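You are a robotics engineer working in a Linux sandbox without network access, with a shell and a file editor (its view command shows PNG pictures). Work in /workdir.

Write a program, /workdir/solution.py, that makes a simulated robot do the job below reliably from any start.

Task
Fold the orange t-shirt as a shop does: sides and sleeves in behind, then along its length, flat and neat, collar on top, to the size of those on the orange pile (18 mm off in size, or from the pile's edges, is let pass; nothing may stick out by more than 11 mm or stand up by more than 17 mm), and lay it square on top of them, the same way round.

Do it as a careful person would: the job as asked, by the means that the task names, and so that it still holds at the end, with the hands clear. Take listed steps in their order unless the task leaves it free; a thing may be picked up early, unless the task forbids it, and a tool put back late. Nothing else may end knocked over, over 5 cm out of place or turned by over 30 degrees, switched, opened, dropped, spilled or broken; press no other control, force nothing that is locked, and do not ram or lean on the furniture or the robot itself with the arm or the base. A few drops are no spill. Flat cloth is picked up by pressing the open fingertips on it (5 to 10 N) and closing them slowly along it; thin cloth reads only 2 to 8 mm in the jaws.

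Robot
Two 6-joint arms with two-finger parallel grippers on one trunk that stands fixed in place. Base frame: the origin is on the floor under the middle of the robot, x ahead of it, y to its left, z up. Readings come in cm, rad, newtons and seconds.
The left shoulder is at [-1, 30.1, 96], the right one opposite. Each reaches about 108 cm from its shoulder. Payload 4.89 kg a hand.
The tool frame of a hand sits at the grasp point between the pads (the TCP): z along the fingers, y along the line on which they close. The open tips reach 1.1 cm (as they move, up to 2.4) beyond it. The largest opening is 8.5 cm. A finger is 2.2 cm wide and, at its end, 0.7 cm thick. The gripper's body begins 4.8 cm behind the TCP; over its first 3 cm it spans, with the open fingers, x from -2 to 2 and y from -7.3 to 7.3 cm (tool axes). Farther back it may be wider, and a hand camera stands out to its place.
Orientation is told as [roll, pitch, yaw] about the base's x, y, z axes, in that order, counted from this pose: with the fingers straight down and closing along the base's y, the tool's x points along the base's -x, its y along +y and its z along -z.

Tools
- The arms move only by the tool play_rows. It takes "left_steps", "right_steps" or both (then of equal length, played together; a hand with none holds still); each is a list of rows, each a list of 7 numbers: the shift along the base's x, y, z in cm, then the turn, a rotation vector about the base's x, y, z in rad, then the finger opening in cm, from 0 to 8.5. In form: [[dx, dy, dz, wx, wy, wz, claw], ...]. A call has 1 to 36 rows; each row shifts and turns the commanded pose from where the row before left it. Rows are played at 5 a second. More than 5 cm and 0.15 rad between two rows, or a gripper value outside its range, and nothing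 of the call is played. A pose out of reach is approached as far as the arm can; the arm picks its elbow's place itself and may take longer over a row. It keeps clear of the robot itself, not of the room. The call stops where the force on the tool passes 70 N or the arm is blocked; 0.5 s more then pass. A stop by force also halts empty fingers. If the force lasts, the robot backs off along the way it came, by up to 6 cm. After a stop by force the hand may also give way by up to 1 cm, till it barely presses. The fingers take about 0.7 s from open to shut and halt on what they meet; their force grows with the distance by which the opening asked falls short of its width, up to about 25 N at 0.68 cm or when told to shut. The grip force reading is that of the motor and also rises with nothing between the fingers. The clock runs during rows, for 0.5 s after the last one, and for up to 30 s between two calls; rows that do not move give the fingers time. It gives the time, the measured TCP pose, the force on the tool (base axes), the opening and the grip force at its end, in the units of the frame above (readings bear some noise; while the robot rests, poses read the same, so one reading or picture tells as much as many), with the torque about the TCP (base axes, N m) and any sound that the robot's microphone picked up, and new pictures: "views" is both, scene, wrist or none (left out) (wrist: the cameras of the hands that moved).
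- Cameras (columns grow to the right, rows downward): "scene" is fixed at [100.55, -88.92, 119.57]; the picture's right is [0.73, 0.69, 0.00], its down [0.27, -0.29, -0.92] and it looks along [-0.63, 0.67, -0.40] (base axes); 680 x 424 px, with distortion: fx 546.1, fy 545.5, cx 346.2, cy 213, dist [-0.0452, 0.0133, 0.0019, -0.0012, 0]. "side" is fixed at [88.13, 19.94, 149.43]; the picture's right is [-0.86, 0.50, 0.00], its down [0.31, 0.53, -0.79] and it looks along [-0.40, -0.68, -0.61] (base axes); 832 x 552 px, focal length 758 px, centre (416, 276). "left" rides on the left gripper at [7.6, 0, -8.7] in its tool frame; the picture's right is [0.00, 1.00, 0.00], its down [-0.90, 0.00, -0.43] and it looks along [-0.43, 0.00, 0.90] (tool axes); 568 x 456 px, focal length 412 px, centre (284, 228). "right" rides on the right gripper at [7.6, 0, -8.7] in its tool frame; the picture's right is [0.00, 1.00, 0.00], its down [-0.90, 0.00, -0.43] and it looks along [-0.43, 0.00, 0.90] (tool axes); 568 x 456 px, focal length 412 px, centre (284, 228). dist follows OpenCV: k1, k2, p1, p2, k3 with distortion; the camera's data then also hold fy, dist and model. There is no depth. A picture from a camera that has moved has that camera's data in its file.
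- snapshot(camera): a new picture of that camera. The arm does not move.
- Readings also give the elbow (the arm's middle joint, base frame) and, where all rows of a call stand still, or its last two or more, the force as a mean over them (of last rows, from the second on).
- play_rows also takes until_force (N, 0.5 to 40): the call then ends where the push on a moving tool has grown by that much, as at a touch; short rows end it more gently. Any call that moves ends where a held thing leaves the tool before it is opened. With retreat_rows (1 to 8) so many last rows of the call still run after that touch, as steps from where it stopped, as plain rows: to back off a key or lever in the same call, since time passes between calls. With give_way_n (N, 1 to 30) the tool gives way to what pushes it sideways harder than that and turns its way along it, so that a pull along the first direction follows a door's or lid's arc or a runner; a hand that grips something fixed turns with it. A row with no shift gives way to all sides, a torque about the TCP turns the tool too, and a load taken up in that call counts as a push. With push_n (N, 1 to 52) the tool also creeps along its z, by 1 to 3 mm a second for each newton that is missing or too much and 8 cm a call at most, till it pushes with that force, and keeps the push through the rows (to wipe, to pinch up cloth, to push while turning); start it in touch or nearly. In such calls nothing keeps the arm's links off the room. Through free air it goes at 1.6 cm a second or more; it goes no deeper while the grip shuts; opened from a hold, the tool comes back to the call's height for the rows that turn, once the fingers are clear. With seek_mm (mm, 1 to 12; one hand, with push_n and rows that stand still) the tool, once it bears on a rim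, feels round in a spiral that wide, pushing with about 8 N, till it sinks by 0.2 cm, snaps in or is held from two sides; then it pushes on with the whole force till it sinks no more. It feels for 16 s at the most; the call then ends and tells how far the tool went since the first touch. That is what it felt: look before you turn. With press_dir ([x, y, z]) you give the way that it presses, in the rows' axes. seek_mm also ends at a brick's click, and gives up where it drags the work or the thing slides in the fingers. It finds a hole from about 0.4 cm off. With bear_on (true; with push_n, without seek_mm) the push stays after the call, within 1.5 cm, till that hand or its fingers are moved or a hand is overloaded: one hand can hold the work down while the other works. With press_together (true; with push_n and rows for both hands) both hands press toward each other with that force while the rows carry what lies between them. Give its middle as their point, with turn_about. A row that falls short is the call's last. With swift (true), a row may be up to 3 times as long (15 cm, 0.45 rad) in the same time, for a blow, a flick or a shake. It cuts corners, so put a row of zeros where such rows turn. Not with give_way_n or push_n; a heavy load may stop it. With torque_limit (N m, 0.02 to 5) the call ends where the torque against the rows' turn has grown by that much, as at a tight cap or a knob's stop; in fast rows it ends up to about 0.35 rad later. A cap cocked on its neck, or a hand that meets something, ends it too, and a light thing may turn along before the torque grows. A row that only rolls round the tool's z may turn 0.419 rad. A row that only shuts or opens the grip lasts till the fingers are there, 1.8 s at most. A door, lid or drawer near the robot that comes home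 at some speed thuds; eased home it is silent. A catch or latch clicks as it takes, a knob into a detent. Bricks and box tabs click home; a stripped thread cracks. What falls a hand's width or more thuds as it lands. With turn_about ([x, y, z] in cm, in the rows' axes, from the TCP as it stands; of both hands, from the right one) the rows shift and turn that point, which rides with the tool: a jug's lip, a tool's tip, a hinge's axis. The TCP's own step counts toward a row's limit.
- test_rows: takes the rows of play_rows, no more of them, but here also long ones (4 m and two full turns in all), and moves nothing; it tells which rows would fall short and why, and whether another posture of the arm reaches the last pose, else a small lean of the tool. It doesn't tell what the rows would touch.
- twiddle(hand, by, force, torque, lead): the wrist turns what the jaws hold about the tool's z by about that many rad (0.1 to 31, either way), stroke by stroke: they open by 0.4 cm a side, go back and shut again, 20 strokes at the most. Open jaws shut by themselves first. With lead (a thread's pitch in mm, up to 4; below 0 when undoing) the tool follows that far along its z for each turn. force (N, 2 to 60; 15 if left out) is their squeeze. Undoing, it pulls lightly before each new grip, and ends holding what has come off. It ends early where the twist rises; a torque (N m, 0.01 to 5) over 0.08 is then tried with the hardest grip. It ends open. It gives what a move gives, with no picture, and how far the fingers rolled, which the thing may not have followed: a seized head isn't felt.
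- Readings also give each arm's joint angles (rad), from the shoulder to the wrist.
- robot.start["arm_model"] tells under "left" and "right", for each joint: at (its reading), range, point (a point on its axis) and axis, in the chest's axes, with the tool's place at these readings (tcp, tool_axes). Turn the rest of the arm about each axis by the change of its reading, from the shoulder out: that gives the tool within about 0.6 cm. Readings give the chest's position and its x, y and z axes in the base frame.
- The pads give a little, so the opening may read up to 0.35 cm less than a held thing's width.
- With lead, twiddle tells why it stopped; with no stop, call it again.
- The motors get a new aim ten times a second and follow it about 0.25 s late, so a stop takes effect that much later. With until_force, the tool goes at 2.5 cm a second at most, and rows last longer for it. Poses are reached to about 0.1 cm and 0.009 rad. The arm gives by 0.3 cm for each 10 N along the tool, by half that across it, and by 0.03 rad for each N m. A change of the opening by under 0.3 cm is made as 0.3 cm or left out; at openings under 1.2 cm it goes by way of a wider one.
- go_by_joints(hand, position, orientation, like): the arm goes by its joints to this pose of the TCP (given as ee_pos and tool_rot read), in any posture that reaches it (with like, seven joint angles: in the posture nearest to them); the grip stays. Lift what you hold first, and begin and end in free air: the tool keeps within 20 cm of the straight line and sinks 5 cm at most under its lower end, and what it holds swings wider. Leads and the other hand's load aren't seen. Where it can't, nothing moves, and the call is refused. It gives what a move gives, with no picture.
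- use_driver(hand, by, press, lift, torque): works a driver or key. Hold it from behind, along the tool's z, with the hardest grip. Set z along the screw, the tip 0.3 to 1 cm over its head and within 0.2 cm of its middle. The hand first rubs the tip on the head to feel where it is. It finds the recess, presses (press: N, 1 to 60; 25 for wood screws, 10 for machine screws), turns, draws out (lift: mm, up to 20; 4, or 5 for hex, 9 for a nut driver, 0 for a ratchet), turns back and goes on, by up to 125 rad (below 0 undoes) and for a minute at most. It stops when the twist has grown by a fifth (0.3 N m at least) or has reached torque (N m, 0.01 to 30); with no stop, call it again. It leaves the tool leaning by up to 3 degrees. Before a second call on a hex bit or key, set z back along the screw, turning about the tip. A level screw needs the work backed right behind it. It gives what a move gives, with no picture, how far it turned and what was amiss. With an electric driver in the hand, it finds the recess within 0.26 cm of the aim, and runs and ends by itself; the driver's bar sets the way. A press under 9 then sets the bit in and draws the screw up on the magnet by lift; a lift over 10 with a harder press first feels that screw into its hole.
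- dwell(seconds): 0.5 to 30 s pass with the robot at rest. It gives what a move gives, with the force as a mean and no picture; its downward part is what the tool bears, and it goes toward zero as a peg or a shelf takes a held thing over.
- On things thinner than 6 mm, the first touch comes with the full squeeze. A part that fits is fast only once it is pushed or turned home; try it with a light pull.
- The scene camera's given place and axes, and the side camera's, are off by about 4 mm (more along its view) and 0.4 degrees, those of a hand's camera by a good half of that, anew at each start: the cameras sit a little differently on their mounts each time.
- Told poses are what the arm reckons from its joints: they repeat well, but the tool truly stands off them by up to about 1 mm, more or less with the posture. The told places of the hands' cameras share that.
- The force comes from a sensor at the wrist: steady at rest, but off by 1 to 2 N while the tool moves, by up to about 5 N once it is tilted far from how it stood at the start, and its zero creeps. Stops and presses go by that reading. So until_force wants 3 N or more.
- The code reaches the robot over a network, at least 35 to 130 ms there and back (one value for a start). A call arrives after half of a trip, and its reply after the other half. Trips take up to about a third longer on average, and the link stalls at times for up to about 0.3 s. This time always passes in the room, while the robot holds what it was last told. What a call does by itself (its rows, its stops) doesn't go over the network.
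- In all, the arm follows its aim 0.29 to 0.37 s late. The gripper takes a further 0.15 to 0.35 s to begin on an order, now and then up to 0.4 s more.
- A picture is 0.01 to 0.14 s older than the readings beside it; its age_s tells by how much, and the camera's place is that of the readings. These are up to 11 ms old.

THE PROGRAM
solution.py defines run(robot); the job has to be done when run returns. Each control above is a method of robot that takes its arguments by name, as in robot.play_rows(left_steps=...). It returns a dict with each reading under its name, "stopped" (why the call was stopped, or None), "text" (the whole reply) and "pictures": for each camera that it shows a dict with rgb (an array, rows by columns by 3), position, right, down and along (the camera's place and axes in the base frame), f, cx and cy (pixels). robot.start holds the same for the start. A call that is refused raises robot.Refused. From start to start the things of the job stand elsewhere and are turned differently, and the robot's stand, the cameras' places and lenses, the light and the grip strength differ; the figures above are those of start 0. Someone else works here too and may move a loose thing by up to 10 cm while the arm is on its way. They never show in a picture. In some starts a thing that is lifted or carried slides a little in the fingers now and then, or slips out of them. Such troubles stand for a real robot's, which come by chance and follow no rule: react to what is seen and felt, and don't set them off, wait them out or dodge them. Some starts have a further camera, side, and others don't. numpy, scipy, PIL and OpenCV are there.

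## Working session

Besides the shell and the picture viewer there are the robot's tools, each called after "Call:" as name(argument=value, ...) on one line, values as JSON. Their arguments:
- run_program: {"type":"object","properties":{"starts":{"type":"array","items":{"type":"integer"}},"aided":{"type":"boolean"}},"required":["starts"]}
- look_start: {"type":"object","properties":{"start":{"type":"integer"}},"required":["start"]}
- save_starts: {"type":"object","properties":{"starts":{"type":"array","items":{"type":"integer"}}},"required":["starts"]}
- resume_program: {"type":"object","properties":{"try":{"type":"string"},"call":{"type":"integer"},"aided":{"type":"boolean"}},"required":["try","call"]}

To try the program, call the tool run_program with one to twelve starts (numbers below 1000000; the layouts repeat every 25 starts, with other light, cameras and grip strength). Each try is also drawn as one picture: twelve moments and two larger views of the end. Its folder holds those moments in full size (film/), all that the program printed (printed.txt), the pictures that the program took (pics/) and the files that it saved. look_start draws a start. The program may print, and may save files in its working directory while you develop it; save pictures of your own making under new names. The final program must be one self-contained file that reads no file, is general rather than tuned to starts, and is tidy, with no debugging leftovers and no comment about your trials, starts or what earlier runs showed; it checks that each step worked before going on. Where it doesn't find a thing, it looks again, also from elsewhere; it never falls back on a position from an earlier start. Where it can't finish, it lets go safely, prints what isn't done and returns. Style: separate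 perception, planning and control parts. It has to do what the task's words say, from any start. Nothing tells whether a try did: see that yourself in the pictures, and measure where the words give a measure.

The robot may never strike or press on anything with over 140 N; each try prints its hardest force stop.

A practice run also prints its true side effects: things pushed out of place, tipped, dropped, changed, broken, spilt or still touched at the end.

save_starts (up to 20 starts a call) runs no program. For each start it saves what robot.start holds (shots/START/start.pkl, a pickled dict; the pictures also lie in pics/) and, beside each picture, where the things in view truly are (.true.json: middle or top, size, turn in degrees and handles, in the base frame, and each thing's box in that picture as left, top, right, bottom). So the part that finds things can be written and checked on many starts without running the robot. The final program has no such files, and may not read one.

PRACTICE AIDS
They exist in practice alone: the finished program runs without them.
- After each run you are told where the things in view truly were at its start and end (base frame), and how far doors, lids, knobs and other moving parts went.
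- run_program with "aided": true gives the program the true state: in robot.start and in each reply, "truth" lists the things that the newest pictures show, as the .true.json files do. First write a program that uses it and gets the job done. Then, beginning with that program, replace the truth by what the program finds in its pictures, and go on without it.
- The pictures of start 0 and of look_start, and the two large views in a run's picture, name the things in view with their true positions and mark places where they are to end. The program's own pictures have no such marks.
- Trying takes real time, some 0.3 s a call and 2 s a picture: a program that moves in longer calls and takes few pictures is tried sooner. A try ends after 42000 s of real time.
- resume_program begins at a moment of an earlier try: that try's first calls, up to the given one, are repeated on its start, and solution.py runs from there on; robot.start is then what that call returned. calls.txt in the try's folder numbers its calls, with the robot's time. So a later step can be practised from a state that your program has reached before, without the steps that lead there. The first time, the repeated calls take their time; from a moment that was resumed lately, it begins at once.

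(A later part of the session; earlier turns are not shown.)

```bash
cd /workdir && cat dev/b2_shape.py
```

```text
# The shirt lying flat, in cm: u across it, v from the hem toward the collar.
HEM_CORNER, CUFF_CORNER = np.array([17.0, 0.0]), np.array([25.9, 34.5])
HALF_OUTLINE = np.array([HEM_CORNER, (16.5, 27.6), (19.0, 26.3), CUFF_CORNER, (14.5, 43.3), (6.5, 47.2), (5.6, 48.3), (0, 47.3)])
OUTLINE = np.vstack([HALF_OUTLINE, HALF_OUTLINE[-2::-1] * (-1, 1)])
SHIRT_MIDDLE, PRINT_MIDDLE = np.array([0.0, 24.0]), np.array([0.0, 28.5])


def distance_field(mask):
    """Signed distance in cm from a mask's border, below zero inside."""
    return ((ndimage.distance_transform_edt(~mask) - ndimage.distance_transform_edt(mask)) * CELL).astype(np.float32)


def sample(field, rows, cols):
    return ndimage.map_coordinates(field, [rows, cols], order=1, mode="nearest")


def outline_field():
    canvas = np.zeros((320, 320), np.uint8)
    cv2.fillPoly(canvas, [np.round((OUTLINE - SHIRT_MIDDLE + 40) / CELL * 16).astype(np.int32)], 1, shift=4)
    return distance_field(canvas > 0) + CELL / 2


OUTLINE_FIELD = outline_field()


def outside_shirt(uv):
    """How far points of the shirt's own plane lie outside its outline."""
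    cells = (uv - SHIRT_MIDDLE + 40) / CELL
    return sample(OUTLINE_FIELD, cells[..., 1], cells[..., 0])


class Drape:
    """The shirt on the table, doubled over along one crease at most."""

    def __init__(self, centre, angle, crease_angle=0.0, crease_offset=99.0):
        self.frame = Frame(np.asarray(centre) - SHIRT_MIDDLE[1] * heading(angle), heading(angle))
        self.crease_normal, self.crease_offset = heading(crease_angle), crease_offset
        self.match = 0.0

    def beyond_crease(self, uv):
        return (uv - SHIRT_MIDDLE) @ self.crease_normal - self.crease_offset

    def mirrored(self, uv):
        return uv - 2 * self.beyond_crease(uv)[..., None] * self.crease_normal

    def place(self, uv):
        """Where points of the shirt lie on the table."""
        uv = np.asarray(uv, float)
        return self.frame.world(np.where(self.beyond_crease(uv)[..., None] > 0, self.mirrored(uv), uv))

    def cover(self, xy, softness):
        """1 where the shirt covers the table, 0 elsewhere."""
        uv = self.frame.local(xy)
        outside = np.maximum(self.beyond_crease(uv), np.minimum(outside_shirt(uv), outside_shirt(self.mirrored(uv))))
        return np.clip(0.5 - outside / softness, 0, 1)


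COARSE_GRID = np.stack(np.meshgrid(*[np.arange(-36, 36.1, 1.5)] * 2), -1).reshape(-1, 2)


@functools.cache
def drape_catalogue():
    """Outlines of the shirt with all sorts of creases, each centred on its own middle."""
    entries, covers = [], []
    for crease_angle in np.radians(np.arange(0, 360, 6)):
        for offset in np.arange(0, 29, 1.5):
            weights = Drape((0, 0), 0, crease_angle, offset).cover(COARSE_GRID, 1.5)
            centre = -weights @ COARSE_GRID / weights.sum()
            entries.append((centre, crease_angle, offset))
            covers.append(Drape(centre, 0, crease_angle, offset).cover(COARSE_GRID, 1.5))
    return entries, np.array(covers, np.float32)


def refine_drape(mask_field, points, guess):
    """Adjusts a drape's numbers (angles are scaled to cm at 20 cm) till it covers the mask best."""
    seen = np.clip(0.5 - sample(mask_field, *xy_to_cell(points)), 0, 1)

    def build(p):
        return Drape(p[:2], p[2] / 20, *((p[3] / 20, p[4]) if len(p) > 3 else ()))

    def mismatch(p):
        cover = build(p).cover(points, 1.0)
        return np.abs(cover - seen).sum() / np.maximum(cover, seen).sum()

    simplex = np.vstack([guess, guess + 1.2 * np.eye(len(guess))])
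    result = optimize.minimize(mismatch, guess, method="Nelder-Mead", options=dict(initial_simplex=simplex, xatol=0.05, fatol=1e-4))
    drape = build(result.x)
    drape.match = 1 - result.fun
    return drape


def fit_drapes(mask):
    """The flat shirt that explains a mask best, and the best creased ones."""
    field, middle = distance_field(mask), points_of(mask).mean(0)
    points = MAP_XY[::4, ::4][field[::4, ::4] < 9]
    angles = np.radians(np.arange(0, 360, 5))
    turned = np.array([np.clip(0.5 - sample(field, *xy_to_cell(Frame(middle, heading(a)).world(COARSE_GRID[:, ::-1])))
                               / 1.5, 0, 1) for a in angles], np.float32)
    entries, covers = drape_catalogue()
    common = covers @ turned.T
    matches = common / (covers.sum(1)[:, None] + turned.sum(1) - common)
    creased = []
    for _ in range(6):
        entry, turn = np.unravel_index(matches.argmax(), matches.shape)
        centre, crease_angle, offset = entries[entry]
        start = Frame(middle, heading(angles[turn])).world(centre[::-1])
        creased.append(refine_drape(field, points, np.array([*start, 20 * angles[turn], 20 * crease_angle, offset])))
        matches[:, np.abs(wrap(angles - angles[turn])) < 0.3] = 0
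    flat = max((refine_drape(field, points, np.array([*middle, 20 * a])) for a in np.arange(6) * np.pi / 3), key=lambda d: d.match)
    return flat, sorted(creased, key=lambda d: -d.match)


@dataclass
class Corner:
    """A corner of the cloth's outline; `fill` is 0.25 at a right angle and 0.5 at a straight edge."""
    tip: np.ndarray
    inward: np.ndarray
    fill: float


def corners_of(mask, radius=3.5):
    kernel = disc(radius).astype(np.float32)
    fill = cv2.filter2D(mask.astype(np.float32), -1, kernel / kernel.sum())
    border = mask & ~grown(mask, -CELL)
    tips, fills, points = points_of(border), fill[border], points_of(mask)
    corners = []
    for i in np.argsort(fills):
        if fills[i] > 0.42:
            break
        if fills[i] <= fills[distance(tips, tips[i]) < 3].min() and all(distance(c.tip, tips[i]) > 3 for c in corners):
            inward = unit(points[distance(points, tips[i]) < radius].mean(0) - tips[i])
            corners.append(Corner(tips[i], inward, float(fills[i])))
    return corners


class Cloth:
    """What a view from above tells about the loose shirt."""

    def __init__(self, view, mask):
        self.mask, self.points = mask, points_of(mask)
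        self.middle = self.points.mean(0)
        self.corners = corners_of(mask)
        self.print_points = points_of(grown(grown(mask, -1) & view.pale, -CELL))

    def drapes(self):
        return fit_drapes(self.mask)

    def face_up(self, drape):
        """Whether the part of a drape that is not doubled over shows its front; None if that can't be told."""
        shown = (distance(self.print_points, drape.place(PRINT_MIDDLE)) < 10).sum() * CELL ** 2 > 6
        covered = outside_shirt(drape.mirrored(PRINT_MIDDLE[None]))[0] < 2
        if not shown and covered:
            return None
        return bool(shown) == bool(drape.beyond_crease(PRINT_MIDDLE) < 0)

    def extent(self, frame, axis, sign, across, band=0.6):
        """The outermost u (axis 0) or v (axis 1) of the cloth, at a given value of the other."""
        local = frame.local(self.points)
        lane = local[np.abs(local[:, 1 - axis] - across) < band, axis]
        if not len(lane):
            raise Mishap("the shirt is not where it should lie")
        return sign * (sign * lane).max()


def box_round(mask):
    """The least rectangle round a mask."""
    centre, size, degrees = cv2.minAreaRect(points_of(mask).astype(np.float32))
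    return Box(Frame(centre, heading(np.radians(degrees))), np.array(size[::-1]))


def pile_likeness(mask):
    """How well a blob fills a rectangle of about a folded shirt's size."""
    size = box_round(mask).size
    return mask.sum() * CELL ** 2 / size.prod() if 17 < size.min() and size.max() < 31 else 0.0


def folded_shirt_box(view, mask):
    """The rectangle of a folded shirt, with v toward the end where the collar's seams show."""
    box = box_round(mask)
    grey = np.log(view.rgb[..., 0].astype(np.float32) + 5)
    seams = np.abs(cv2.GaussianBlur(grey, (0, 0), 1.0) - cv2.GaussianBlur(grey, (0, 0), 4.0))
    ways = []
    for sign in (1, -1):
        ways += [Box(Frame(box.frame.origin, sign * box.frame.up), box.size),
                 Box(Frame(box.frame.origin, sign * box.frame.side), box.size[::-1])]
    plain = grown(mask, -2.2)

    def collar_signs(way):
        return seams[plain & (distance(MAP_XY, way.frame.world((0, way.size[1] / 2 - 3))) < 5.5)].mean()

    return max((w for w in ways if w.size[1] > w.size[0] - 0.5), key=collar_signs)
```

```bash
cd /workdir && cat dev/p_plan.py
```

```text
# ---------------------------------------------------------------- planning
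ARM_BASE = {"left": np.array([6.0, 42.0]), "right": np.array([6.0, -42.0])}
SHOULDER_Z, ARM_LENGTH, WRIST_ASIDE, WRIST_AHEAD, TOOL_LENGTH = 96.0, 81.6, 13.4, 10.0, 24.2
TIP_LENGTH = 2.4
LEANS = np.array(sorted(np.arange(-0.7, 1.41, 0.05), key=abs))
NO_TILT = np.zeros(2)


def attitude(yaw=0.0, tilt=NO_TILT):
    """Tool turn: fingers down, yawed, then leaned so that they point along `tilt`, by its length."""
    return Rotation.from_rotvec([tilt[1], -tilt[0], 0]) * Rotation.from_rotvec(UP * yaw)


def finger_direction(tilt):
    lean = np.linalg.norm(tilt, axis=-1)
    return at_height(unit(tilt) * np.sin(lean)[..., None], -np.cos(lean))


def reach_margin(hand, tips, tilts):
    """How many cm the arm has to spare with its shut fingertips at these places."""
    fingers = finger_direction(tilts)
    wrist = tips - (TOOL_LENGTH + TIP_LENGTH) * fingers - at_height(ARM_BASE[hand], SHOULDER_Z)
    radius = np.hypot(wrist[..., 0], wrist[..., 1])
    outward = at_height(heading(angle_of(wrist) + SIDE[hand] * np.arcsin(np.minimum(WRIST_ASIDE / radius, 1))), 0)
    joint = wrist - WRIST_AHEAD * unit(np.cross(np.cross(UP, outward), -fingers))
    span = np.hypot((joint * outward).sum(-1), joint[..., 2])
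    return np.minimum(ARM_LENGTH - span, radius - np.interp(tips[..., 2], (95, 125), (27, 20)))


def easy_tilt(hand, tips, wanted=NO_TILT, spare=2.0):
    """The tilts nearest to the wanted one with which a hand gets to places, and the cm then lacking."""
    tips = np.asarray(tips, float)[..., None, :]
    tilts = wanted + LEANS[:, None] * unit(tips[..., :2] - ARM_BASE[hand])
    margins = np.minimum(reach_margin(hand, tips, tilts), spare)
    best = margins.argmax(-1)[..., None]
    return np.take_along_axis(tilts, best[..., None], -2)[..., 0, :], spare - np.take_along_axis(margins, best, -1)[..., 0]


def strain(hand, tips, lean_cost):
    """How awkward places are for a hand."""
    tilts, lacking = easy_tilt(hand, tips)
    return lean_cost * np.linalg.norm(tilts, axis=-1) + 6 * lacking


def tip_pose(hand, tip, yaw, tilt=NO_TILT):
    """The pose of the TCP that has the shut fingertips at a place."""
    tilt = easy_tilt(hand, tip, tilt)[0]
    return tip - TIP_LENGTH * finger_direction(tilt), attitude(yaw, tilt)


def wrist_roll(hand, xy, yaw):
    """About how far a yaw takes the last joint from the middle of its range."""
    offset = np.asarray(xy) - ARM_BASE[hand]
    return yaw - angle_of(offset) - SIDE[hand] * np.arcsin(min(WRIST_ASIDE / np.linalg.norm(offset), 1))


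@dataclass
class Table:
    z: float
    near: float
    far: float
    left: float


@dataclass
class Grasp:
    """A pinch: its middle, and the direction of the ridge of cloth that it makes."""
    xy: np.ndarray
    ridge: np.ndarray
    opening: float = 3.6
    thickness: float = 0.3


def tip_grasp(corner):
    """Takes a corner between the fingers, from both its sides."""
    return Grasp(corner.tip + 1.9 * corner.inward, corner.inward, 4.6)


def edge_grasp(edge_point, inward, ridge, inset=0.9, **details):
    """One finger on the cloth and the other beyond its edge."""
    return Grasp(edge_point + inset * inward, ridge, **details)


def choose_yaws(grasps, ends=None):
    """The yaw for each pinch that suits the wrist, also where the hand ends (place, added yaw), cameras apart."""
    yaws = {}
    for hand, grasp in grasps.items():
        end, turn = (ends or {}).get(hand, (grasp.xy, 0.0))
        apart = sum(unit(grasp.xy - g.xy) * 40 / max(distance(grasp.xy, g.xy), 10) for g in grasps.values())

        def cost(yaw):
            roll = max(abs(wrist_roll(hand, grasp.xy, yaw)), abs(wrist_roll(hand, end, yaw + turn)))
            return 0.3 * roll + 30 * max(roll - 2.8, 0) + heading(yaw) @ apart

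        yaws[hand] = min(wrap(angle_of(grasp.ridge), np.pi) + np.pi * np.arange(-1, 2), key=cost)
    return yaws


@dataclass
class Hang:
    """How the shirt hangs from the hands. Points are given as (toward the left hand, down)."""
    gap: float
    outline: np.ndarray
    pinches: np.ndarray

    @property
    def depth(self):
        return self.outline[:, 1].max()


def hang_between(left, right):
    """The hang of the shirt from two of its points."""
    line = Frame((left + right) / 2, normal_of(right - left))

    def hung(points):
        local = line.local(points)
        return np.c_[local[:, 0], np.abs(local[:, 1])]

    keys = np.array([key * (sign, 1) for key in (HEM_CORNER, CUFF_CORNER) for sign in (1, -1)])
    return Hang(distance(left, right), hung(OUTLINE), hung(keys))


ROUGH_HANG = Hang(58, np.array([(-28, 0), (28, 0), (-18, 36), (18, 36), (0, 38)]), np.array([(-26, 0), (26, 0), (-3, 33), (3, 33)]))
STRING_HANG = Hang(0, np.array([(-5, -2), (5, -2), (-13, 40), (13, 40), (-10, 54), (10, 54)]), np.array([(0, 0), (0, 52)]))
LAY_EXTRA, LAY_HEIGHT = 3.0, 1.3


@dataclass
class Lay:
    """Where the hands end (their middle), the way they drag, and the way from the right one to the left."""
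    end: np.ndarray
    drag: np.ndarray
    across: np.ndarray
    cost: float


def choose_lay(hands, hang, ways, table, pile):
    """The best place to lay the shirt down. `ways` lists (angle of the drag, angle from right hand to left, cost)."""
    ends = np.stack(np.meshgrid(np.arange(table.near, table.far, 2.5), np.arange(pile.frame.origin[1], table.left, 3.0)), -1).reshape(-1, 2)
    best = None
    for drag_angle, across_angle, cost in ways:
        drag, across = heading(drag_angle), heading(across_angle)

        def laid(points, ends):
            return ends[:, None] + points[:, :1] * across - points[:, 1:] * drag

        rim = np.vstack([hang.outline, (hang.outline + np.roll(hang.outline, 1, 0)) / 2])
        cloth = laid(rim, ends)
        room = np.min([cloth[..., 0] - table.near - 2, table.far - 8 - cloth[..., 0], table.left - 3 - cloth[..., 1],
                       pile.outside(cloth) - 5], axis=0).min(1)
        keep = np.argsort(-np.minimum(room, 0), kind="stable")[:max(40, (room > -3).sum())]
        costs = cost + 4 * np.maximum(-room[keep], 0) + 0.3 * np.maximum(4 - room[keep], 0)
        for hand in hands:
            low = ends[keep] + SIDE[hand] * across * hang.gap / 2
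            costs += strain(hand, at_height(low, table.z + LAY_HEIGHT), 6)
            costs += strain(hand, at_height(low - (hang.depth + LAY_EXTRA) * drag, table.z + hang.depth + 2), 2)
        pinches = at_height(laid(hang.pinches, ends[keep]), table.z)
        for first in range(0, len(hang.pinches), 2):
            pair = pinches[:, first:first + 2]
            left, right = strain("left", pair, 20), strain("right", pair, 20)
            costs += np.where(pair[:, 0, 1] > pair[:, 1, 1], left[:, 0] + right[:, 1], left[:, 1] + right[:, 0]) / 2
        if best is None or costs.min() < best.cost:
            best = Lay(ends[keep][costs.argmin()], drag, across, costs.min())
    return best


def pair_ways(senses):
    """Ways to lay with both hands: sense -1 drags toward the robot, +1 away from it."""
    return [(turn + (np.pi if sense < 0 else 0), turn + np.pi / 2, 5 * turn ** 2 + 0.5 * sense)
            for sense in senses for turn in np.radians(np.arange(-60, 61, 10))]


@dataclass
class Move:
    """Take the shirt at these places, let it hang and lay it down again."""
    grasps: dict
    hang: Hang
    lay: Lay
    name: str


def pinch_strain(grasps, table):
    return sum(strain(hand, at_height(g.xy, table.z), 20) + 20 * max(table.near + 1 - g.xy[0], 0) for hand, g in grasps.items())


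def string_move(cloth, table, pile, held=None):
    """One hand lifts the shirt by a tip and draws it out along the table: its far end is then a corner."""
    ways = [(sign * np.pi / 2 + turn, turn, 8 * turn ** 2) for sign in (1, -1) for turn in (-0.3, 0, 0.3)]
    lays = {hand: choose_lay([hand], STRING_HANG, ways, table, pile) for hand in HANDS}
    origin = cloth.middle if held is None else held
    options = []
    for corner, hand in itertools.product(cloth.corners, HANDS):
        grasps = {hand: tip_grasp(corner)}
        cost = lays[hand].cost + pinch_strain(grasps, table) + 40 * corner.fill - 0.7 * distance(corner.tip, origin)
        options.append((cost, Move(grasps, STRING_HANG, lays[hand], "string")))
    return min(options, key=lambda option: option[0])[1] if options else None


def ends_move(cloth, table, pile):
    """Both hands take a drawn-out shirt by its ends; None if it is too short for that."""
    pairs = [(distance(a.tip, b.tip) - 25 * (a.fill + b.fill), a, b) for a, b in itertools.permutations(cloth.corners, 2)
             if a.tip[1] > b.tip[1] + 15 and distance(a.tip, b.tip) > 39]
    if not pairs:
        return None
    _, left, right = max(pairs, key=lambda pair: pair[0])
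    return Move({"left": tip_grasp(left), "right": tip_grasp(right)}, ROUGH_HANG,
                choose_lay(HANDS, ROUGH_HANG, pair_ways((-1, 1)), table, pile), "ends")


def key_grasp(cloth, drape, key, partner):
    """The pinch at a hem or cuff corner of a drape and its doubt; None if the corner isn't laid bare."""
    expected = drape.place(key)
    inward = unit(drape.place(key + 3 * unit(SHIRT_MIDDLE + (0, 4) - key)) - expected)
    near_crease = abs(drape.beyond_crease(key)) < 5
    if not near_crease and outside_shirt(drape.mirrored(key[None]))[0] < 1.5:
        return None
    doubts = [(0.35 * distance(c.tip, expected) + 2 * (1 - c.inward @ inward) + 12 * max(c.fill - 0.27, 0), i)
              for i, c in enumerate(cloth.corners) if distance(c.tip, expected) < 9]
    if not doubts:
        return None
    doubt, index = min(doubts)
    corner = cloth.corners[index]
    if near_crease or drape.match < 0.87 or doubt > 1.6:
        return tip_grasp(corner), doubt + 0.5
    ridge = unit(drape.place(key + unit(partner - key)) - expected)
    into = normal_of(ridge) * np.sign(normal_of(ridge) @ inward)
    along = 1.3 if corner.inward @ ridge > 0.45 else 0.0
    return edge_grasp(corner.tip + along * ridge, into, ridge), doubt


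def corner_move(cloth, table, pile):
    """Both hands take two neighbouring corners, at best those of one side; None if no such are seen."""
    flat, creased = cloth.drapes
    mirror = np.array([-1, 1])
    pairs = [(HEM_CORNER, CUFF_CORNER, 0, "side"), (HEM_CORNER * mirror, CUFF_CORNER * mirror, 0, "side"),
             (HEM_CORNER, HEM_CORNER * mirror, 2.5, "hem"), (CUFF_CORNER, CUFF_CORNER * mirror, 3, "cuffs")]
    options = []
    for drape, (a, b, cost, name) in itertools.product([flat, *creased], pairs):
        taken = [key_grasp(cloth, drape, a, b), key_grasp(cloth, drape, b, a)]
        if drape.match < 0.79 or None in taken or distance(taken[0][0].xy, taken[1][0].xy) < 17:
            continue
        if taken[0][0].xy[1] < taken[1][0].xy[1]:
            a, b, taken = b, a, taken[::-1]
        grasps = {"left": taken[0][0], "right": taken[1][0]}
        cost += 40 * (1 - drape.match) + taken[0][1] + taken[1][1] + 0.3 * pinch_strain(grasps, table)
        senses, face_up = (-1, 1), cloth.face_up(drape)
        if face_up is not None and name == "side":
            top_faces_away = normal_of(drape.frame.direction(a - b)) @ drape.frame.direction(SHIRT_MIDDLE - b) < 0
            senses = (1 if top_faces_away == face_up else -1,)
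        options.append((cost, grasps, hang_between(a, b), senses, name))
    moves = []
    for cost, grasps, hang, senses, name in sorted(options, key=lambda option: option[0])[:3]:
        lay = choose_lay(HANDS, hang, pair_ways(senses), table, pile)
        moves.append((cost + 0.1 * lay.cost, Move(grasps, hang, lay, name)))
    return min(moves, key=lambda move: move[0])[1] if moves else None
```

```bash
cd /workdir && cat dev/c_control.py
```

```text
# ---------------------------------------------------------------- control
ROWS_PER_CALL, WIDE_OPEN = 36, 8.5


def tip_length(opening):
    """How far the fingertips reach beyond the TCP at an opening."""
    return TIP_LENGTH - (5.72 - np.sqrt(5.72 ** 2 - (opening / 2 - 0.49) ** 2))


class Arms:
    """Moves the two hands and keeps the newest readings."""

    def __init__(self, robot):
        self.robot = robot
        self.reading = dict(robot.start)
        self.grip = {h: 0.0 if self.reading[h + "_grip_force"] > 8 else min(self.opening(h), WIDE_OPEN) for h in HANDS}
        self.yaw = {h: self.reading[h + "_tool_rot"][2] for h in HANDS}

    def position(self, hand):
        return np.array(self.reading[hand + "_ee_pos"], float)

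    def turn(self, hand):
        return Rotation.from_euler("xyz", self.reading[hand + "_tool_rot"])

    def tip(self, hand):
        return self.position(hand) + TIP_LENGTH * self.turn(hand).apply(-UP)

    def force(self, hand):
        return np.array(self.reading[hand + "_contact_force"], float)

    def opening(self, hand):
        return float(self.reading[hand + "_opening"])

    def holds(self, hand):
        return self.grip[hand] == 0 and self.opening(hand) > 0.08

    def play(self, rows, **options):
        """Plays rows, given by hand; returns why they were stopped, or None."""
        count = len(next(iter(rows.values())))
        for first in range(0, count, ROWS_PER_CALL):
            steps = {h + "_steps": np.asarray(r, float)[first:first + ROWS_PER_CALL].tolist() for h, r in rows.items()}
            reply = self.robot.play_rows(**steps, **options)
            self.reading.update(reply)
            for hand in rows:
                self.grip[hand] = steps[hand + "_steps"][-1][6]
                self.yaw[hand] += wrap(self.present_yaw(hand) - self.yaw[hand] - np.sum(steps[hand + "_steps"], 0)[5]) \
                    + np.sum(steps[hand + "_steps"], 0)[5]
            if reply["stopped"]:
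                return reply["stopped"]
        return None

    def present_yaw(self, hand):
        _, _, z, w = self.turn(hand).as_quat()
        return 2 * np.arctan2(z, w)

    def present_tilt(self, hand):
        swing = (self.turn(hand) * attitude(-self.present_yaw(hand))).as_rotvec()
        return np.array([-swing[1], swing[0]])

    def rows_along(self, routes, speed):
        """Rows that take hands together through lists of (tip, yaw, tilt), easing in and out."""
        stops = {h: np.array([[*self.tip(h), self.yaw[h], *self.present_tilt(h)]]
                             + [[*tip, yaw, *easy_tilt(h, tip, tilt)[0]] for tip, yaw, tilt in route]) for h, route in routes.items()}
        legs = np.array([np.diff(s, axis=0) for s in stops.values()])
        spans = np.maximum(np.linalg.norm(legs[..., :3], axis=-1) / (speed / 5), np.linalg.norm(legs[..., 3:], axis=-1) / 0.135)
        marks = np.concatenate([[0], np.cumsum(spans.max(0) + 1e-3)])
        pace = np.ones(int(np.ceil(marks[-1] + 1)))
        pace[[0, -1]] = 0.5
        times = np.concatenate([[0], np.cumsum(pace)]) * marks[-1] / pace.sum()
        rows = {}
        for hand, table in stops.items():
            states = np.transpose([np.interp(times, marks, column) for column in table.T])
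            places = states[:, :3] - TIP_LENGTH * finger_direction(states[:, 4:])
            turns = [attitude(state[3], state[4:]) for state in states]
            rows[hand] = [[*(q - p), *(b * a.inv()).as_rotvec(), self.grip[hand]]
                          for p, q, a, b in zip(places, places[1:], turns, turns[1:])]
        return rows

    def travel(self, routes, speed=22.0):
        """Follows routes to their ends."""
        for _ in range(3):
            stopped = self.play(self.rows_along(routes, speed))
            if stopped:
                raise Mishap(stopped)
            if max(distance(self.tip(h), route[-1][0]) for h, route in routes.items()) < 1.0:
                return
            routes = {h: route[-1:] for h, route in routes.items()}
        if max(distance(self.tip(h), route[-1][0]) for h, route in routes.items()) > 5.0:
            raise Mishap("a place is out of reach")

    def picture(self, hand):
        return self.robot.snapshot(camera=hand)["pictures"][hand]


class Hands:
    """The things that the hands do with cloth."""

    def __init__(self, arms, table_z):
        self.arms, self.table_z = arms, table_z
        self.rest = {"left": np.array([44.0, max(arms.tip("left")[1], 20) + 18]), "right": np.array([44.0, arms.tip("right")[1] - 8])}

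    def raised(self, hand, height=16.0):
        tip = self.arms.tip(hand)
        return at_height(tip, max(tip[2], self.table_z + height)), self.arms.yaw[hand], self.arms.present_tilt(hand)

    def make_way(self, hand):
        """Takes an idle hand out of the other's way."""
        self.arms.travel({hand: [self.raised(hand), (at_height(self.rest[hand], self.table_z + 42), 0.0, NO_TILT)]})

    def photograph(self, places, aim):
        """Pictures from hands held above places, turned toward a line x = aim; also tipped forward if aim is None."""
        routes = {}
        for hand, place in places.items():
            self.arms.grip[hand] = WIDE_OPEN
            tip = np.array(place, float)
            while True:
                pitch = 0.445 - np.arctan2(aim - tip[0] + 4, tip[2] + 12 - self.table_z)
                if reach_margin(hand, tip, np.array([-pitch, 0])) > 2.2 or tip[0] < 38:
                    break
                tip -= (1.0, 0.0, 0.2)
            routes[hand] = [self.raised(hand), (tip, 0.0, np.array([-pitch, 0]))]
        self.arms.travel(routes)
        return [self.arms.picture(hand) for hand in places]

    def pinch(self, grasps, level, yaws, force=6.0):
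        """Presses the open fingertips on the cloth and shuts them."""
        arms, routes = self.arms, {}
        for hand, grasp in grasps.items():
            arms.grip[hand] = grasp.opening
            tilt = easy_tilt(hand, at_height(grasp.xy, level + 4))[0]
            fingers = finger_direction(tilt)
            lower_finger = abs(attitude(yaws[hand], tilt).apply((0, 1, 0))[2]) * grasp.opening / 2
            tip = at_height(grasp.xy, level + grasp.thickness + 0.1 + lower_finger) + fingers * (TIP_LENGTH - tip_length(grasp.opening))
            routes[hand] = [(tip + 14 * UP, yaws[hand], tilt), (tip + 3 * UP, yaws[hand], tilt), (tip, yaws[hand], tilt)]
        arms.travel(routes)
        arms.play({h: [[0, 0, 0, 0, 0, 0, g.opening]] * 3 for h, g in grasps.items()}, push_n=force)
        rows = {}
        for hand, grasp in grasps.items():
            openings = [*np.linspace(grasp.opening - 0.7, 1.4, 4), 0, 0]
            rises = np.diff([tip_length(w) for w in [grasp.opening, grasp.opening, *openings[:-1]]])
            rows[hand] = [[0.03 * (-1) ** i, 0, rise, 0, 0, 0, w] for i, (w, rise) in enumerate(zip(openings, rises))]
        arms.play(rows)
        if not all(arms.holds(hand) for hand in grasps):
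            raise Mishap("a pinch caught nothing")

    def release(self, hands, stroke=NO_TILT, opening=3.2):
        """Opens, strokes the pinched edge down along `stroke` and rises."""
        push = at_height(stroke, 0) / 2
        rows = [[0, 0, 0.02, 0, 0, 0, opening]] * 4 + [[*(push * k + UP * rise), 0, 0, 0, opening]
                                                       for k, rise in ((1, 0.1), (1, 0.4), (0.5, 1.5), (0, 3), (0, 4))]
        self.arms.play({hand: rows for hand in hands})

    def put_down(self):
        """Lowers whatever is still held to the table and lets go."""
        arms = self.arms
        shut = [hand for hand in HANDS if arms.grip[hand] == 0]
        holding = [hand for hand in shut if arms.holds(hand) and arms.tip(hand)[2] > self.table_z + 12]
        if holding:
            arms.play(arms.rows_along({h: [(at_height(arms.tip(h), self.table_z + 10), arms.yaw[h], NO_TILT)] for h in holding}, 18))
        if shut:
            self.release(shut, opening=5.0)

    def stretch(self, across, most):
        """Parts the hands till the cloth between them is just taut, or to a gap of `most`; returns the gap."""
        arms = self.arms
        steps = int(np.ceil(most - distance(arms.tip("left"), arms.tip("right"))))
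        if steps > 0:
            step = (most - distance(arms.tip("left"), arms.tip("right"))) / steps / 2
            if arms.play({h: [[*(SIDE[h] * step * across), 0, 0, 0, 0, 0]] * steps for h in HANDS}, until_force=3.5):
                return distance(arms.tip("left"), arms.tip("right")) - 1.5
        return distance(arms.tip("left"), arms.tip("right"))

    def hang_and_lay(self, move):
        """Lifts the shirt till it hangs free, then draws it down onto the table."""
        arms, grasps, hang, lay = self.arms, move.grasps, move.hang, move.lay
        pair = len(grasps) == 2
        line = grasps["left"].xy - grasps["right"].xy if pair else lay.across
        swing, gap = wrap(angle_of(lay.across) - angle_of(line)), np.linalg.norm(line) - 1.0 if pair else 0.0
        turns = {h: swing + wrap(angle_of(-SIDE[h] * line) - angle_of(g.ridge)) if pair
                 else wrap(angle_of(-lay.drag) - angle_of(g.ridge), np.pi) for h, g in grasps.items()}
        yaws = choose_yaws(grasps, {h: (lay.end + SIDE[h] * lay.across * hang.gap / 2, turns[h]) for h in grasps})
        self.pinch(grasps, self.table_z, yaws)

        def stop(hand, middle, height, share=1.0):
            place = middle + SIDE[hand] * gap / 2 * heading(angle_of(line) + share * swing)
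            return at_height(place, self.table_z + height), yaws[hand] + share * turns[hand], NO_TILT

        start, top = np.mean([g.xy for g in grasps.values()], 0), lay.end - (hang.depth + LAY_EXTRA) * lay.drag
        arms.travel({h: [stop(h, start + share * (top - start), rise * (hang.depth + 2), share)
                         for share, rise in ((0, 0.12), (0.25, 0.5), (0.6, 0.85), (1, 1))] for h in grasps})
        if pair:
            gap = self.stretch(lay.across, hang.gap - 2.0)
        if not all(arms.holds(hand) for hand in grasps):
            raise Mishap("the shirt slipped out")
        path = [(hang.depth + LAY_EXTRA, hang.depth + 2), *((LAY_EXTRA + k * hang.depth, 1 + k * hang.depth) for k in (0.75, 0.5, 0.25)),
                (LAY_EXTRA + 1, 2.5), (0, LAY_HEIGHT)]
        arms.travel({h: [stop(h, lay.end - back * lay.drag, height) for back, height in path] for h in grasps}, speed=19)
        self.release(grasps, 1.5 * lay.drag)

    def fold_over(self, grasps, targets, end_height, yaws=None, rise=0.8):
        """Carries pinched edges in an arc to their targets."""
        yaws = yaws or choose_yaws(grasps, {h: (targets[h], 0.0) for h in grasps})
        self.pinch(grasps, self.table_z, yaws)
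        routes = {hand: [] for hand in grasps}
        for (hand, grasp), angle in itertools.product(grasps.items(), np.linspace(0, np.pi, 9)[1:]):
            share, radius = (1 - np.cos(angle)) / 2, distance(grasp.xy, targets[hand]) / 2
            height = end_height * share + rise * radius * np.sin(angle)
            routes[hand].append((at_height(grasp.xy + share * (targets[hand] - grasp.xy), self.table_z + height), yaws[hand], NO_TILT))
        self.arms.travel(routes, speed=16)
        way = unit(sum(targets[h] - g.xy for h, g in grasps.items()))
        self.release(grasps, 1.5 * way)
```

```bash
cd /workdir && cat dev/d_job.py dev/x_debug.py dev/e7.py
```

```text
# ---------------------------------------------------------------- the job
TABLE_Z, PILE_HEIGHT = 74.0, 4.1
FLAT_MATCH = 0.915


class Job:
    def __init__(self, robot):
        self.arms = Arms(robot)
        self.hands = Hands(self.arms, TABLE_Z)
        self.table = self.pile = self.cloth = self.view = None

    def survey(self):
        lanes = {"left": max(self.arms.tip("left")[1], 20), "right": self.arms.tip("right")[1]}
        places = {hand: (42, y, TABLE_Z + 55) for hand, y in lanes.items()}
        pictures = self.hands.photograph(places, 48) + self.hands.photograph(places, 76)
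        self.view = TopView(pictures, TABLE_Z + 0.5)
        heap, pile = sorted(self.view.blobs(150)[:2], key=pile_likeness)
        near, far, left = table_bounds(self.view, points_of(heap).mean(0))
        near = near or 20.0
        self.table = Table(TABLE_Z, near, far or near + 70, left or lanes["left"] + 40)
        self.pile = box_round(pile)
        self.cloth = Cloth(self.view, heap)
        self.find_pile()

    def view_pile(self, height):
        x, y = self.pile.frame.origin
        pictures = self.hands.photograph({"right": (x - 2, y, TABLE_Z + 40)}, x)
        view = TopView(pictures, TABLE_Z + height)
        return view, min(view.blobs(150), key=lambda blob: distance(points_of(blob).mean(0), (x, y)))

    def find_pile(self):
        self.pile = folded_shirt_box(*self.view_pile(PILE_HEIGHT - 1))

    def look(self, middle, height=0.5):
        places = {hand: (middle[0] - 3, middle[1] + SIDE[hand] * 15, TABLE_Z + 48) for hand in HANDS}
        pictures = self.hands.photograph(places, middle[0] - 6) + self.hands.photograph(places, middle[0] + 10)
        self.view = TopView(pictures, TABLE_Z + height)
        self.view.orange &= self.pile.outside(MAP_XY) > 3
        self.cloth = Cloth(self.view, self.view.blobs()[0])
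        return self.cloth

    def unfold(self):
        last = None
        for _ in range(8):
            cloth = self.cloth
            flat = cloth.drapes[0]
            if flat.match > FLAT_MATCH and not cloth.face_up(flat):
                return flat.frame
            strung = last is not None and last.name == "string"
            move = ((ends_move if strung else corner_move)(cloth, self.table, self.pile) if last else None) \
                or string_move(cloth, self.table, self.pile, last.lay.end if strung else None)
            for hand in set(HANDS) - set(move.grasps):
                self.hands.make_way(hand)
            try:
                self.hands.hang_and_lay(move)
                last = move
                self.look(move.lay.end - move.hang.depth / 2 * move.lay.drag)
            except Mishap as mishap:
                print("again:", mishap)
                self.hands.put_down()
                self.look(cloth.middle)
        raise Mishap("the shirt would not lie flat")

    def share_out(self, items):
        """Gives two (grasp, target) to the hands that they suit."""
        def cost(order):
            return sum(strain(h, at_height([g.xy, t], TABLE_Z), 20).sum() - 0.1 * SIDE[h] * g.xy[1] for h, (g, t) in zip(HANDS, order))
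        order = min((items, items[::-1]), key=cost)
        return {h: g for h, (g, _) in zip(HANDS, order)}, {h: t for h, (_, t) in zip(HANDS, order)}

    def fold_side(self, frame, sign, line):
        cloth, inward = self.cloth, -sign * frame.side
        hem_v = cloth.extent(frame, 1, -1, sign * 13) + 1.6
        hem = np.array([cloth.extent(frame, 0, sign, hem_v + 0.5), hem_v])
        local = frame.local(cloth.points)
        cuff = local[sign * local[:, 0] > (sign * local[:, 0]).max() - 0.8].mean(0) + (sign * 0.4, 0)
        items = [(edge_grasp(frame.world(p), inward, frame.up), frame.world((2 * line - p[0], p[1])) - 0.9 * inward) for p in (hem, cuff)]
        self.hands.fold_over(*self.share_out(items), 1.6)
        self.look(frame.world(SHIRT_MIDDLE), 0.9)

    def fold_length(self, frame, collar_over):
        cloth, items = self.cloth, []
        top = cloth.extent(frame, 1, 1, 0, 8)
        for sign in (1, -1):
            u = cloth.extent(frame, 0, sign, 41 if collar_over else 3) - sign * 2.4
            hem, shoulder = cloth.extent(frame, 1, -1, u), cloth.extent(frame, 1, 1, u)
            if collar_over:
                items.append((edge_grasp(frame.world((u, shoulder)), -frame.up, frame.side, 1.2, opening=4.2, thickness=0.7),
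                              frame.world((u, hem + top - shoulder + 0.9))))
            else:
                items.append((edge_grasp(frame.world((u, hem)), frame.up, frame.side, thickness=0.7), frame.world((u, top - 1.5))))
        self.hands.fold_over(*self.share_out(items), 2.6, rise=0.7)
        self.look(frame.world((0, 12 if collar_over else 36)), 1.4)


import time


class Spy:
    """Development wrapper: logs every call."""
    def __init__(s, robot):
        s.r = robot; s.start = robot.start; s.t0 = time.time(); s.n = 0; s.truth = robot.start.get('truth'); s.Refused = robot.Refused; s.k = 0
        s.f = open('log.txt', 'w')
    def note(s, *a):
        print(*a, file=s.f, flush=True)
    def __getattr__(s, name):
        def call(**k):
            res = getattr(s.r, name)(**k); s.n += 1
            if res.get('truth'): s.truth = res['truth']
            if name == 'snapshot': s.note(f"#{s.n} snap {k['camera']}")
            elif name == 'test_rows': s.note(f"#{s.n} test", res['text'][:200])
            elif 'clock' in res:
                hs = [h for h in HANDS if h + '_steps' in k] or HANDS
                opts = {a: b for a, b in k.items() if not a.endswith('_steps')}
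                s.note(f"#{s.n} [{time.time()-s.t0:.0f}s] t={res['clock']} n={len(k.get(hs[0]+'_steps',[]))}", opts or '', res['stopped'] or '',
                       *[f"{h[0].upper()}{np.round(res[h+'_ee_pos'],1).tolist()} {np.round(res[h+'_tool_rot'],2).tolist()} F{res[h+'_contact_force']} o{res[h+'_opening']} g{res[h+'_grip_force']}".replace(', ', ',') for h in hs],
                       *[l for l in res['text'].split('\n') if 'short' in l or 'sound' in l])
            return res
        return call
    def shirt(s):
        return next((t for t in s.truth or [] if t['name'] == 'orange t-shirt'), None)
    def show(s, view, name, marks=(), lines=(), mask=None):
        im = np.ascontiguousarray(view.rgb[..., ::-1])
        s.k += 1
        cv2.imwrite(f'raw{s.k:02d}_{name}.png', im)
        t = s.shirt()
        if t:
            for p, l in zip(t['own_corners'] + [t['neck']], ['H', 'h', 'S', 's', 'N']):
                cv2.circle(im, s.px(p), 2, (255, 0, 0), -1); cv2.putText(im, l, s.px(p), 0, .45, (255, 0, 0), 1)
            s.note('  truth', s.k, name, {a: t[a] for a in ('own_corners', 'neck', 'top_z', 'lies_open')})
        s.last = (f'top{s.k:02d}_{name}.png', im)
        s.add(marks, lines)
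    def px(s, p):
        return tuple(int(round(float(c))) for c in xy_to_cell(np.asarray(p)[:2])[::-1])
    def add(s, marks=(), lines=(), colour=(255, 255, 0)):
        name, im = s.last
        for p in marks: cv2.circle(im, s.px(p), 4, (0, 255, 0), 1)
        for l in lines: cv2.polylines(im, [np.array([s.px(p) for p in l])], False, colour, 1)
        cv2.imwrite(name, im)


def dense(P, n=12):
    return np.vstack([a + (b - a) * np.linspace(0, 1, n)[:, None] for a, b in zip(P, np.roll(P, -1, 0))])


def spy(robot):
    global SPY
    SPY = Spy(robot); SPY.step = 'survey'

    def hook(cls, name, before=None, after=None):
        old = getattr(cls, name)
        def new(self, *a, **k):
            if before: before(self, *a, **k)
            r = old(self, *a, **k)
            if after: after(self, r, *a, **k)
            return r
        setattr(cls, name, new)

    def looked(j, r, *a, **k):
        flat, cr = j.cloth.drapes; d = flat if flat.match > cr[0].match - .02 else cr[0]
        SPY.show(j.view, SPY.step, lines=[d.place(dense(OUTLINE))] if SPY.step not in ('fold', 'survey', 'string') else [])
        SPY.note('  LOOK', SPY.k, SPY.step, 'flat', round(flat.match, 3), 'creased', round(cr[0].match, 3), 'area', round(j.cloth.mask.sum() * CELL ** 2), 'face_up', j.cloth.face_up(d))

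    def moving(h, move):
        SPY.step = move.name
        SPY.note('MOVE', move.name, 'end', move.lay.end.round(1), 'drag', move.lay.drag.round(2), 'cost', round(move.lay.cost, 1))

    def folding(h, grasps, targets, *a, **k):
        SPY.step = 'fold'; SPY.note('FOLD', {n: (g.xy.round(1), targets[n].round(1)) for n, g in grasps.items()}); SPY.add(list(targets.values()))

    def pinching(h, grasps, *a, **k):
        if hasattr(SPY, 'last'):
            SPY.add(lines=[[g.xy + normal_of(g.ridge) * g.opening / 2, g.xy - normal_of(g.ridge) * g.opening / 2, g.xy, g.xy + g.ridge] for g in grasps.values()], colour=(0, 255, 0))

    hook(Job, 'look', after=looked); hook(Job, 'survey', after=looked)
    hook(Hands, 'hang_and_lay', before=moving); hook(Hands, 'fold_over', before=folding); hook(Hands, 'pinch', before=pinching)
    return SPY


def transfer(j, up, flip, edge):
    """up: from the fold edge to the open end. edge: 'fold', 'open', 'side', 'low'."""
    a, hd, pile, note = j.arms, j.hands, j.pile, SPY.note
    f = Frame(j.cloth.middle, up); c = j.cloth
    v0, v1 = c.extent(f, 1, -1, 0, 7), c.extent(f, 1, 1, 0, 7); u0, u1 = c.extent(f, 0, -1, 0, 7), c.extent(f, 0, 1, 0, 7)
    note('package', round(u1 - u0, 1), round(v1 - v0, 1))
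    f = Frame(f.world(((u0 + u1) / 2, (v0 + v1) / 2)), up); size = np.array([u1 - u0, v1 - v0])
    turn = wrap(angle_of(pile.frame.up) - angle_of(up))
    n = np.array({'fold': (0, -1), 'open': (0, 1), 'side': (1 if flip else -1, 0), 'low': (-1, 0)}[edge], float)
    nw = f.direction(n); D = np.abs(n) @ size
    if flip and edge in ('fold', 'open'):
        turn = wrap(turn + np.pi); drag = pile.frame.direction(n)
    elif flip:
        drag = -pile.frame.direction(n)
    else:
        drag = pile.frame.direction(n)
    e = f.world(n * size / 2)
    if edge == 'open': e = f.world((0, c.extent(f, 1, 1, 0)))
    g = edge_grasp(e, -nw, normal_of(nw), 1.7, opening=5.2, thickness=1.0)
    end = pile.frame.origin + drag * (D / 2 - 1.7)
    hd.make_way('left')
    yaw = choose_yaws({'right': g}, {'right': (end, turn)})['right']
    hd.pinch({'right': g}, TABLE_Z, {'right': yaw})
    a.picture('right')
    top = TABLE_Z + PILE_HEIGHT
    H = D + 1
    R = [(at_height(g.xy - nw * 2, TABLE_Z + 5), yaw, NO_TILT), (at_height(g.xy - nw * D * .5, TABLE_Z + D * .7), yaw, NO_TILT),
         (at_height(g.xy - nw * D * .6, top + H + 2), yaw, NO_TILT)]
    a.travel({'right': R}, 16)
    SPY.snapshot(camera='scene')
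    a.travel({'right': [(at_height(end - drag * (D - 1), top + H + 2), yaw + turn, NO_TILT)]}, 18)
    SPY.snapshot(camera='scene')
    if 'side' in SPY.start['pictures']: SPY.snapshot(camera='side')
    a.travel({'right': [(at_height(end - drag * (D - 2), top + H - 2.5), yaw + turn, NO_TILT), (at_height(end - drag * 2.5, top + 3.5), yaw + turn, NO_TILT),
                        (at_height(end, top + 1.5), yaw + turn, NO_TILT)]}, 13)
    a.picture('right')
    hd.release(['right'], 1.5 * drag, 4.5)
    v, m = j.view_pile(PILE_HEIGHT + 1)
    SPY.show(v, 'placed', lines=[pile.frame.world(np.array([(1, 1), (1, -1), (-1, -1), (-1, 1), (1, 1)]) * pile.size / 2)])
    SPY.snapshot(camera='scene')


def run(robot):
    j = Job(spy(robot)); note = SPY.note
    j.survey()
    note('table', j.table, 'pile', j.pile.frame.origin, np.degrees(angle_of(j.pile.frame.up)) - 90, j.pile.size)
    k = min(((distance(j.pile.frame.origin, p), v) for p, v in (((59, -34.4), 0), ((49.4, -38.6), 1), ((57.2, -37), 2), ((64.8, -41.2), 3), ((41.6, -20.6), 4), ((76, -80), 5))))[1]
    collar_over, edge = [(False, 'fold'), (False, 'open'), (True, 'fold'), (True, 'side'), (False, 'side'), (False, 'fold')][k]
    note('variant', collar_over, edge)
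    try:
        frame = j.unfold()
        signs = sorted((1, -1), key=lambda s: -s * frame.side[0])
        for sign in signs:
            j.fold_side(frame, sign, sign * 10.0)
            note('edge', sign, [round(float(j.cloth.extent(frame, 0, sign, v)), 1) for v in range(3, 45, 4)])
        j.fold_length(frame, collar_over)
        transfer(j, -frame.up if collar_over else frame.up, not collar_over, edge)
    except Mishap as m:
        print('gave up', m); j.hands.put_down()
```

```bash
cd /workdir && cat tools/tops.py tools/zoom.py && ls runs && ls runs/010_start4 && cat start0/pics/000_scene.json | head -50; ls shots | head -30
```

```text
import sys; sys.path.insert(0,'tools')
from vz import *
# usage: tops.py pattern cols height runs...
pat,cols,h=sys.argv[1],int(sys.argv[2]),int(sys.argv[3]); ims=[]
for r in sys.argv[4:]:
    fs=sorted(f for p in pat.split(',') for f in glob.glob(f'{r}/{p}.png'))
    row=[]
    for f in fs:
        im=cv2.imread(f)[...,::-1]
        if im.shape[:2]==(448,832):
            r_,g_=im[...,0].astype(int),im[...,1].astype(int); m=(r_-g_>0.25*(r_+g_))&(r_>40)
            n,lab,st,ce=cv2.connectedComponentsWithStats(m.astype(np.uint8))
            ok=[i for i in range(1,n) if st[i,4]>2500]
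            c=int(min(ce[i,0] for i in ok)) if ok else 400
            c=int(np.clip(c-170,0,832-340)); im=im[80:440,c:c+340]
        row.append(label(im,os.path.basename(r.rstrip('/')).split('_')[1][5:]+' '+os.path.basename(f)[3:-4]))
    ims+=row
    if len(sys.argv)>5 and len(fs)>1: ims+=[np.zeros((360,340,3),np.uint8)]*(-len(row)%cols)
save('view/m.jpg',tile(ims,cols,h))
import sys,glob; sys.path.insert(0,'tools')
from vz import *
# zoom.py cols size half_cm files...
cols,size,half=int(sys.argv[1]),int(sys.argv[2]),int(float(sys.argv[3])*4); ims=[]
for f in sys.argv[4:]:
    if not os.path.exists(f): continue
    im=np.pad(cv2.imread(f)[...,::-1],((200,200),(200,200),(0,0)))
    r,g=im[...,0].astype(int),im[...,1].astype(int); m=(r-g>0.25*(r+g))&(r>40)
    n,lab,st,ce=cv2.connectedComponentsWithStats(cv2.morphologyEx(m.astype(np.uint8),cv2.MORPH_CLOSE,np.ones((5,5)))); ok=[i for i in range(1,n) if st[i,4]>2500]
    if not ok: continue
    i=min(ok,key=lambda i:ce[i,0]); cx,cy=st[i,0]+st[i,2]//2,st[i,1]+st[i,3]//2
    c=cv2.resize(im[cy-half:cy+half,cx-half:cx+half],(size,size),interpolation=cv2.INTER_CUBIC if size>2*half else cv2.INTER_AREA)
    ims.append(label(c,f.split('/')[-2].split('start')[1]+' '+os.path.basename(f)[3:-4]))
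save('view/m.jpg',tile(ims,cols))
000_startM
002_start1
004_start3
005_start0
005_start1
005_start12
005_start17
005_start2
005_start21
005_start25
005_start4
005_start5
005_start6
005_start7
005_start8
006_start0
006_start1
006_start17
006_start3
006_start4
006_start8
007_start1
008_start1
009_start4
010_start0
010_start1
010_start17
010_start3
010_start4
010_start8
calls.txt
film
film.png
log.txt
pics
printed.txt
raw01_survey.png
raw02_string.png
raw03_ends.png
raw04_side.png
raw05_side.png
raw06_side.png
raw07_side.png
raw08_side.png
raw09_side.png
solution.py
top01_survey.png
top02_string.png
top03_ends.png
top04_side.png
top05_side.png
top06_side.png
top07_side.png
top08_side.png
top09_side.png
{"position": [100.55, -88.92, 119.57], "right": [0.7256, 0.6881, 0.0], "down": [0.273, -0.2879, -0.9179], "along": [-0.6316, 0.666, -0.3968], "f": 546.1, "cx": 346.2, "cy": 213.0, "fy": 545.5, "dist": [-0.0452, 0.0133, 0.0019, -0.0012, 0], "model": "radial", "age_s": 0.035}0
1
10
11
12
13
14
15
16
17
18
19
2
20
21
22
23
24
3
4
5
6
7
8
9
```

View /workdir/start0/pics/000_side.png

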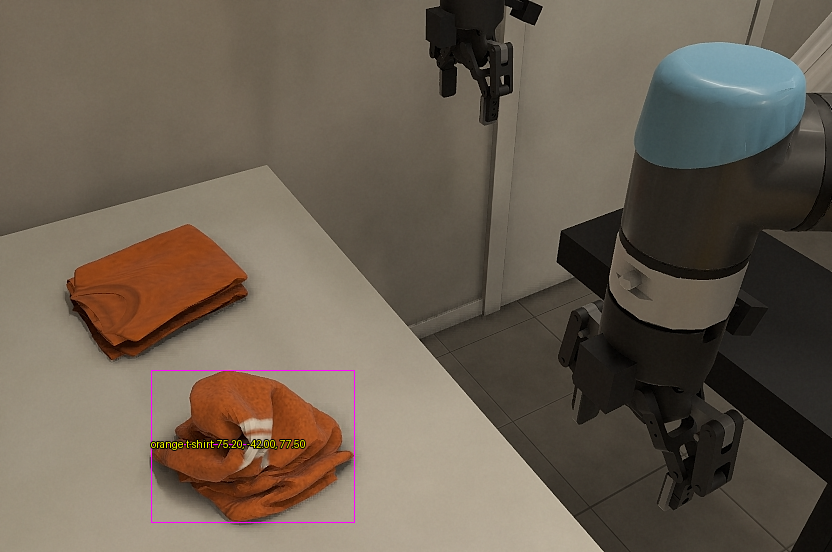

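```bash
cd /workdir && python3 tools/tops.py 'top*' 9 210 runs/010_start4 runs/010_start8 runs/010_start0 runs/010_start17 runs/010_start1 runs/010_start3 && grep -h -E "LOOK|MOVE" runs/010_start4/log.txt runs/010_start0/log.txt
```

```text
  LOOK 1 survey flat 0.427 creased 0.525 area 303 face_up None
MOVE string end [40.5 48.3] drag [0. 1.] cost 0.0
  LOOK 2 string flat 0.554 creased 0.623 area 528 face_up None
MOVE ends end [35.5  9.3] drag [-1.  0.] cost -0.5
  LOOK 3 ends flat 0.662 creased 0.923 area 1060 face_up None
MOVE side end [73.  15.3] drag [0.94 0.34] cost 1.1
  LOOK 4 side flat 0.785 creased 0.924 area 1414 face_up None
MOVE side end [73.  15.3] drag [0.94 0.34] cost 1.1
  LOOK 5 side flat 0.942 creased 0.959 area 1688 face_up True
MOVE side end [30.5 15.3] drag [-0.98  0.17] cost 1.2
  LOOK 6 side flat 0.901 creased 0.925 area 1685 face_up False
MOVE side end [30.5 15.3] drag [-0.98  0.17] cost 1.2
  LOOK 7 side flat 0.908 creased 0.931 area 1702 face_up False
MOVE side end [30.5 15.3] drag [-0.98  0.17] cost 1.2
  LOOK 8 side flat 0.912 creased 0.927 area 1719 face_up False
MOVE side end [30.5 15.3] drag [-0.98  0.17] cost 1.2
  LOOK 9 side flat 0.871 creased 0.922 area 1635 face_up False
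  LOOK 1 survey flat 0.418 creased 0.562 area 315 face_up None
MOVE string end [65.8 -1.9] drag [0. 1.] cost 0.0
  LOOK 2 string flat 0.587 creased 0.645 area 579 face_up None
MOVE ends end [ 90.8 -22.9] drag [0.98 0.17] cost 0.7
  LOOK 3 ends flat 0.648 creased 0.845 area 1014 face_up None
MOVE hem end [ 50.8 -13.9] drag [-1.  0.] cost 3.9
  LOOK 4 hem flat 0.913 creased 0.931 area 1621 face_up True
MOVE side end [ 93.2 -19.9] drag [ 0.94 -0.34] cost 10.4
  LOOK 5 side flat 0.919 creased 0.937 area 1638 face_up True
MOVE side end [ 93.2 -19.9] drag [ 0.94 -0.34] cost 10.4
  LOOK 6 side flat 0.888 creased 0.944 area 1600 face_up False
MOVE side end [ 48.2 -16.9] drag [-1.  0.] cost 7.9
  LOOK 7 side flat 0.919 creased 0.925 area 1697 face_up False
```

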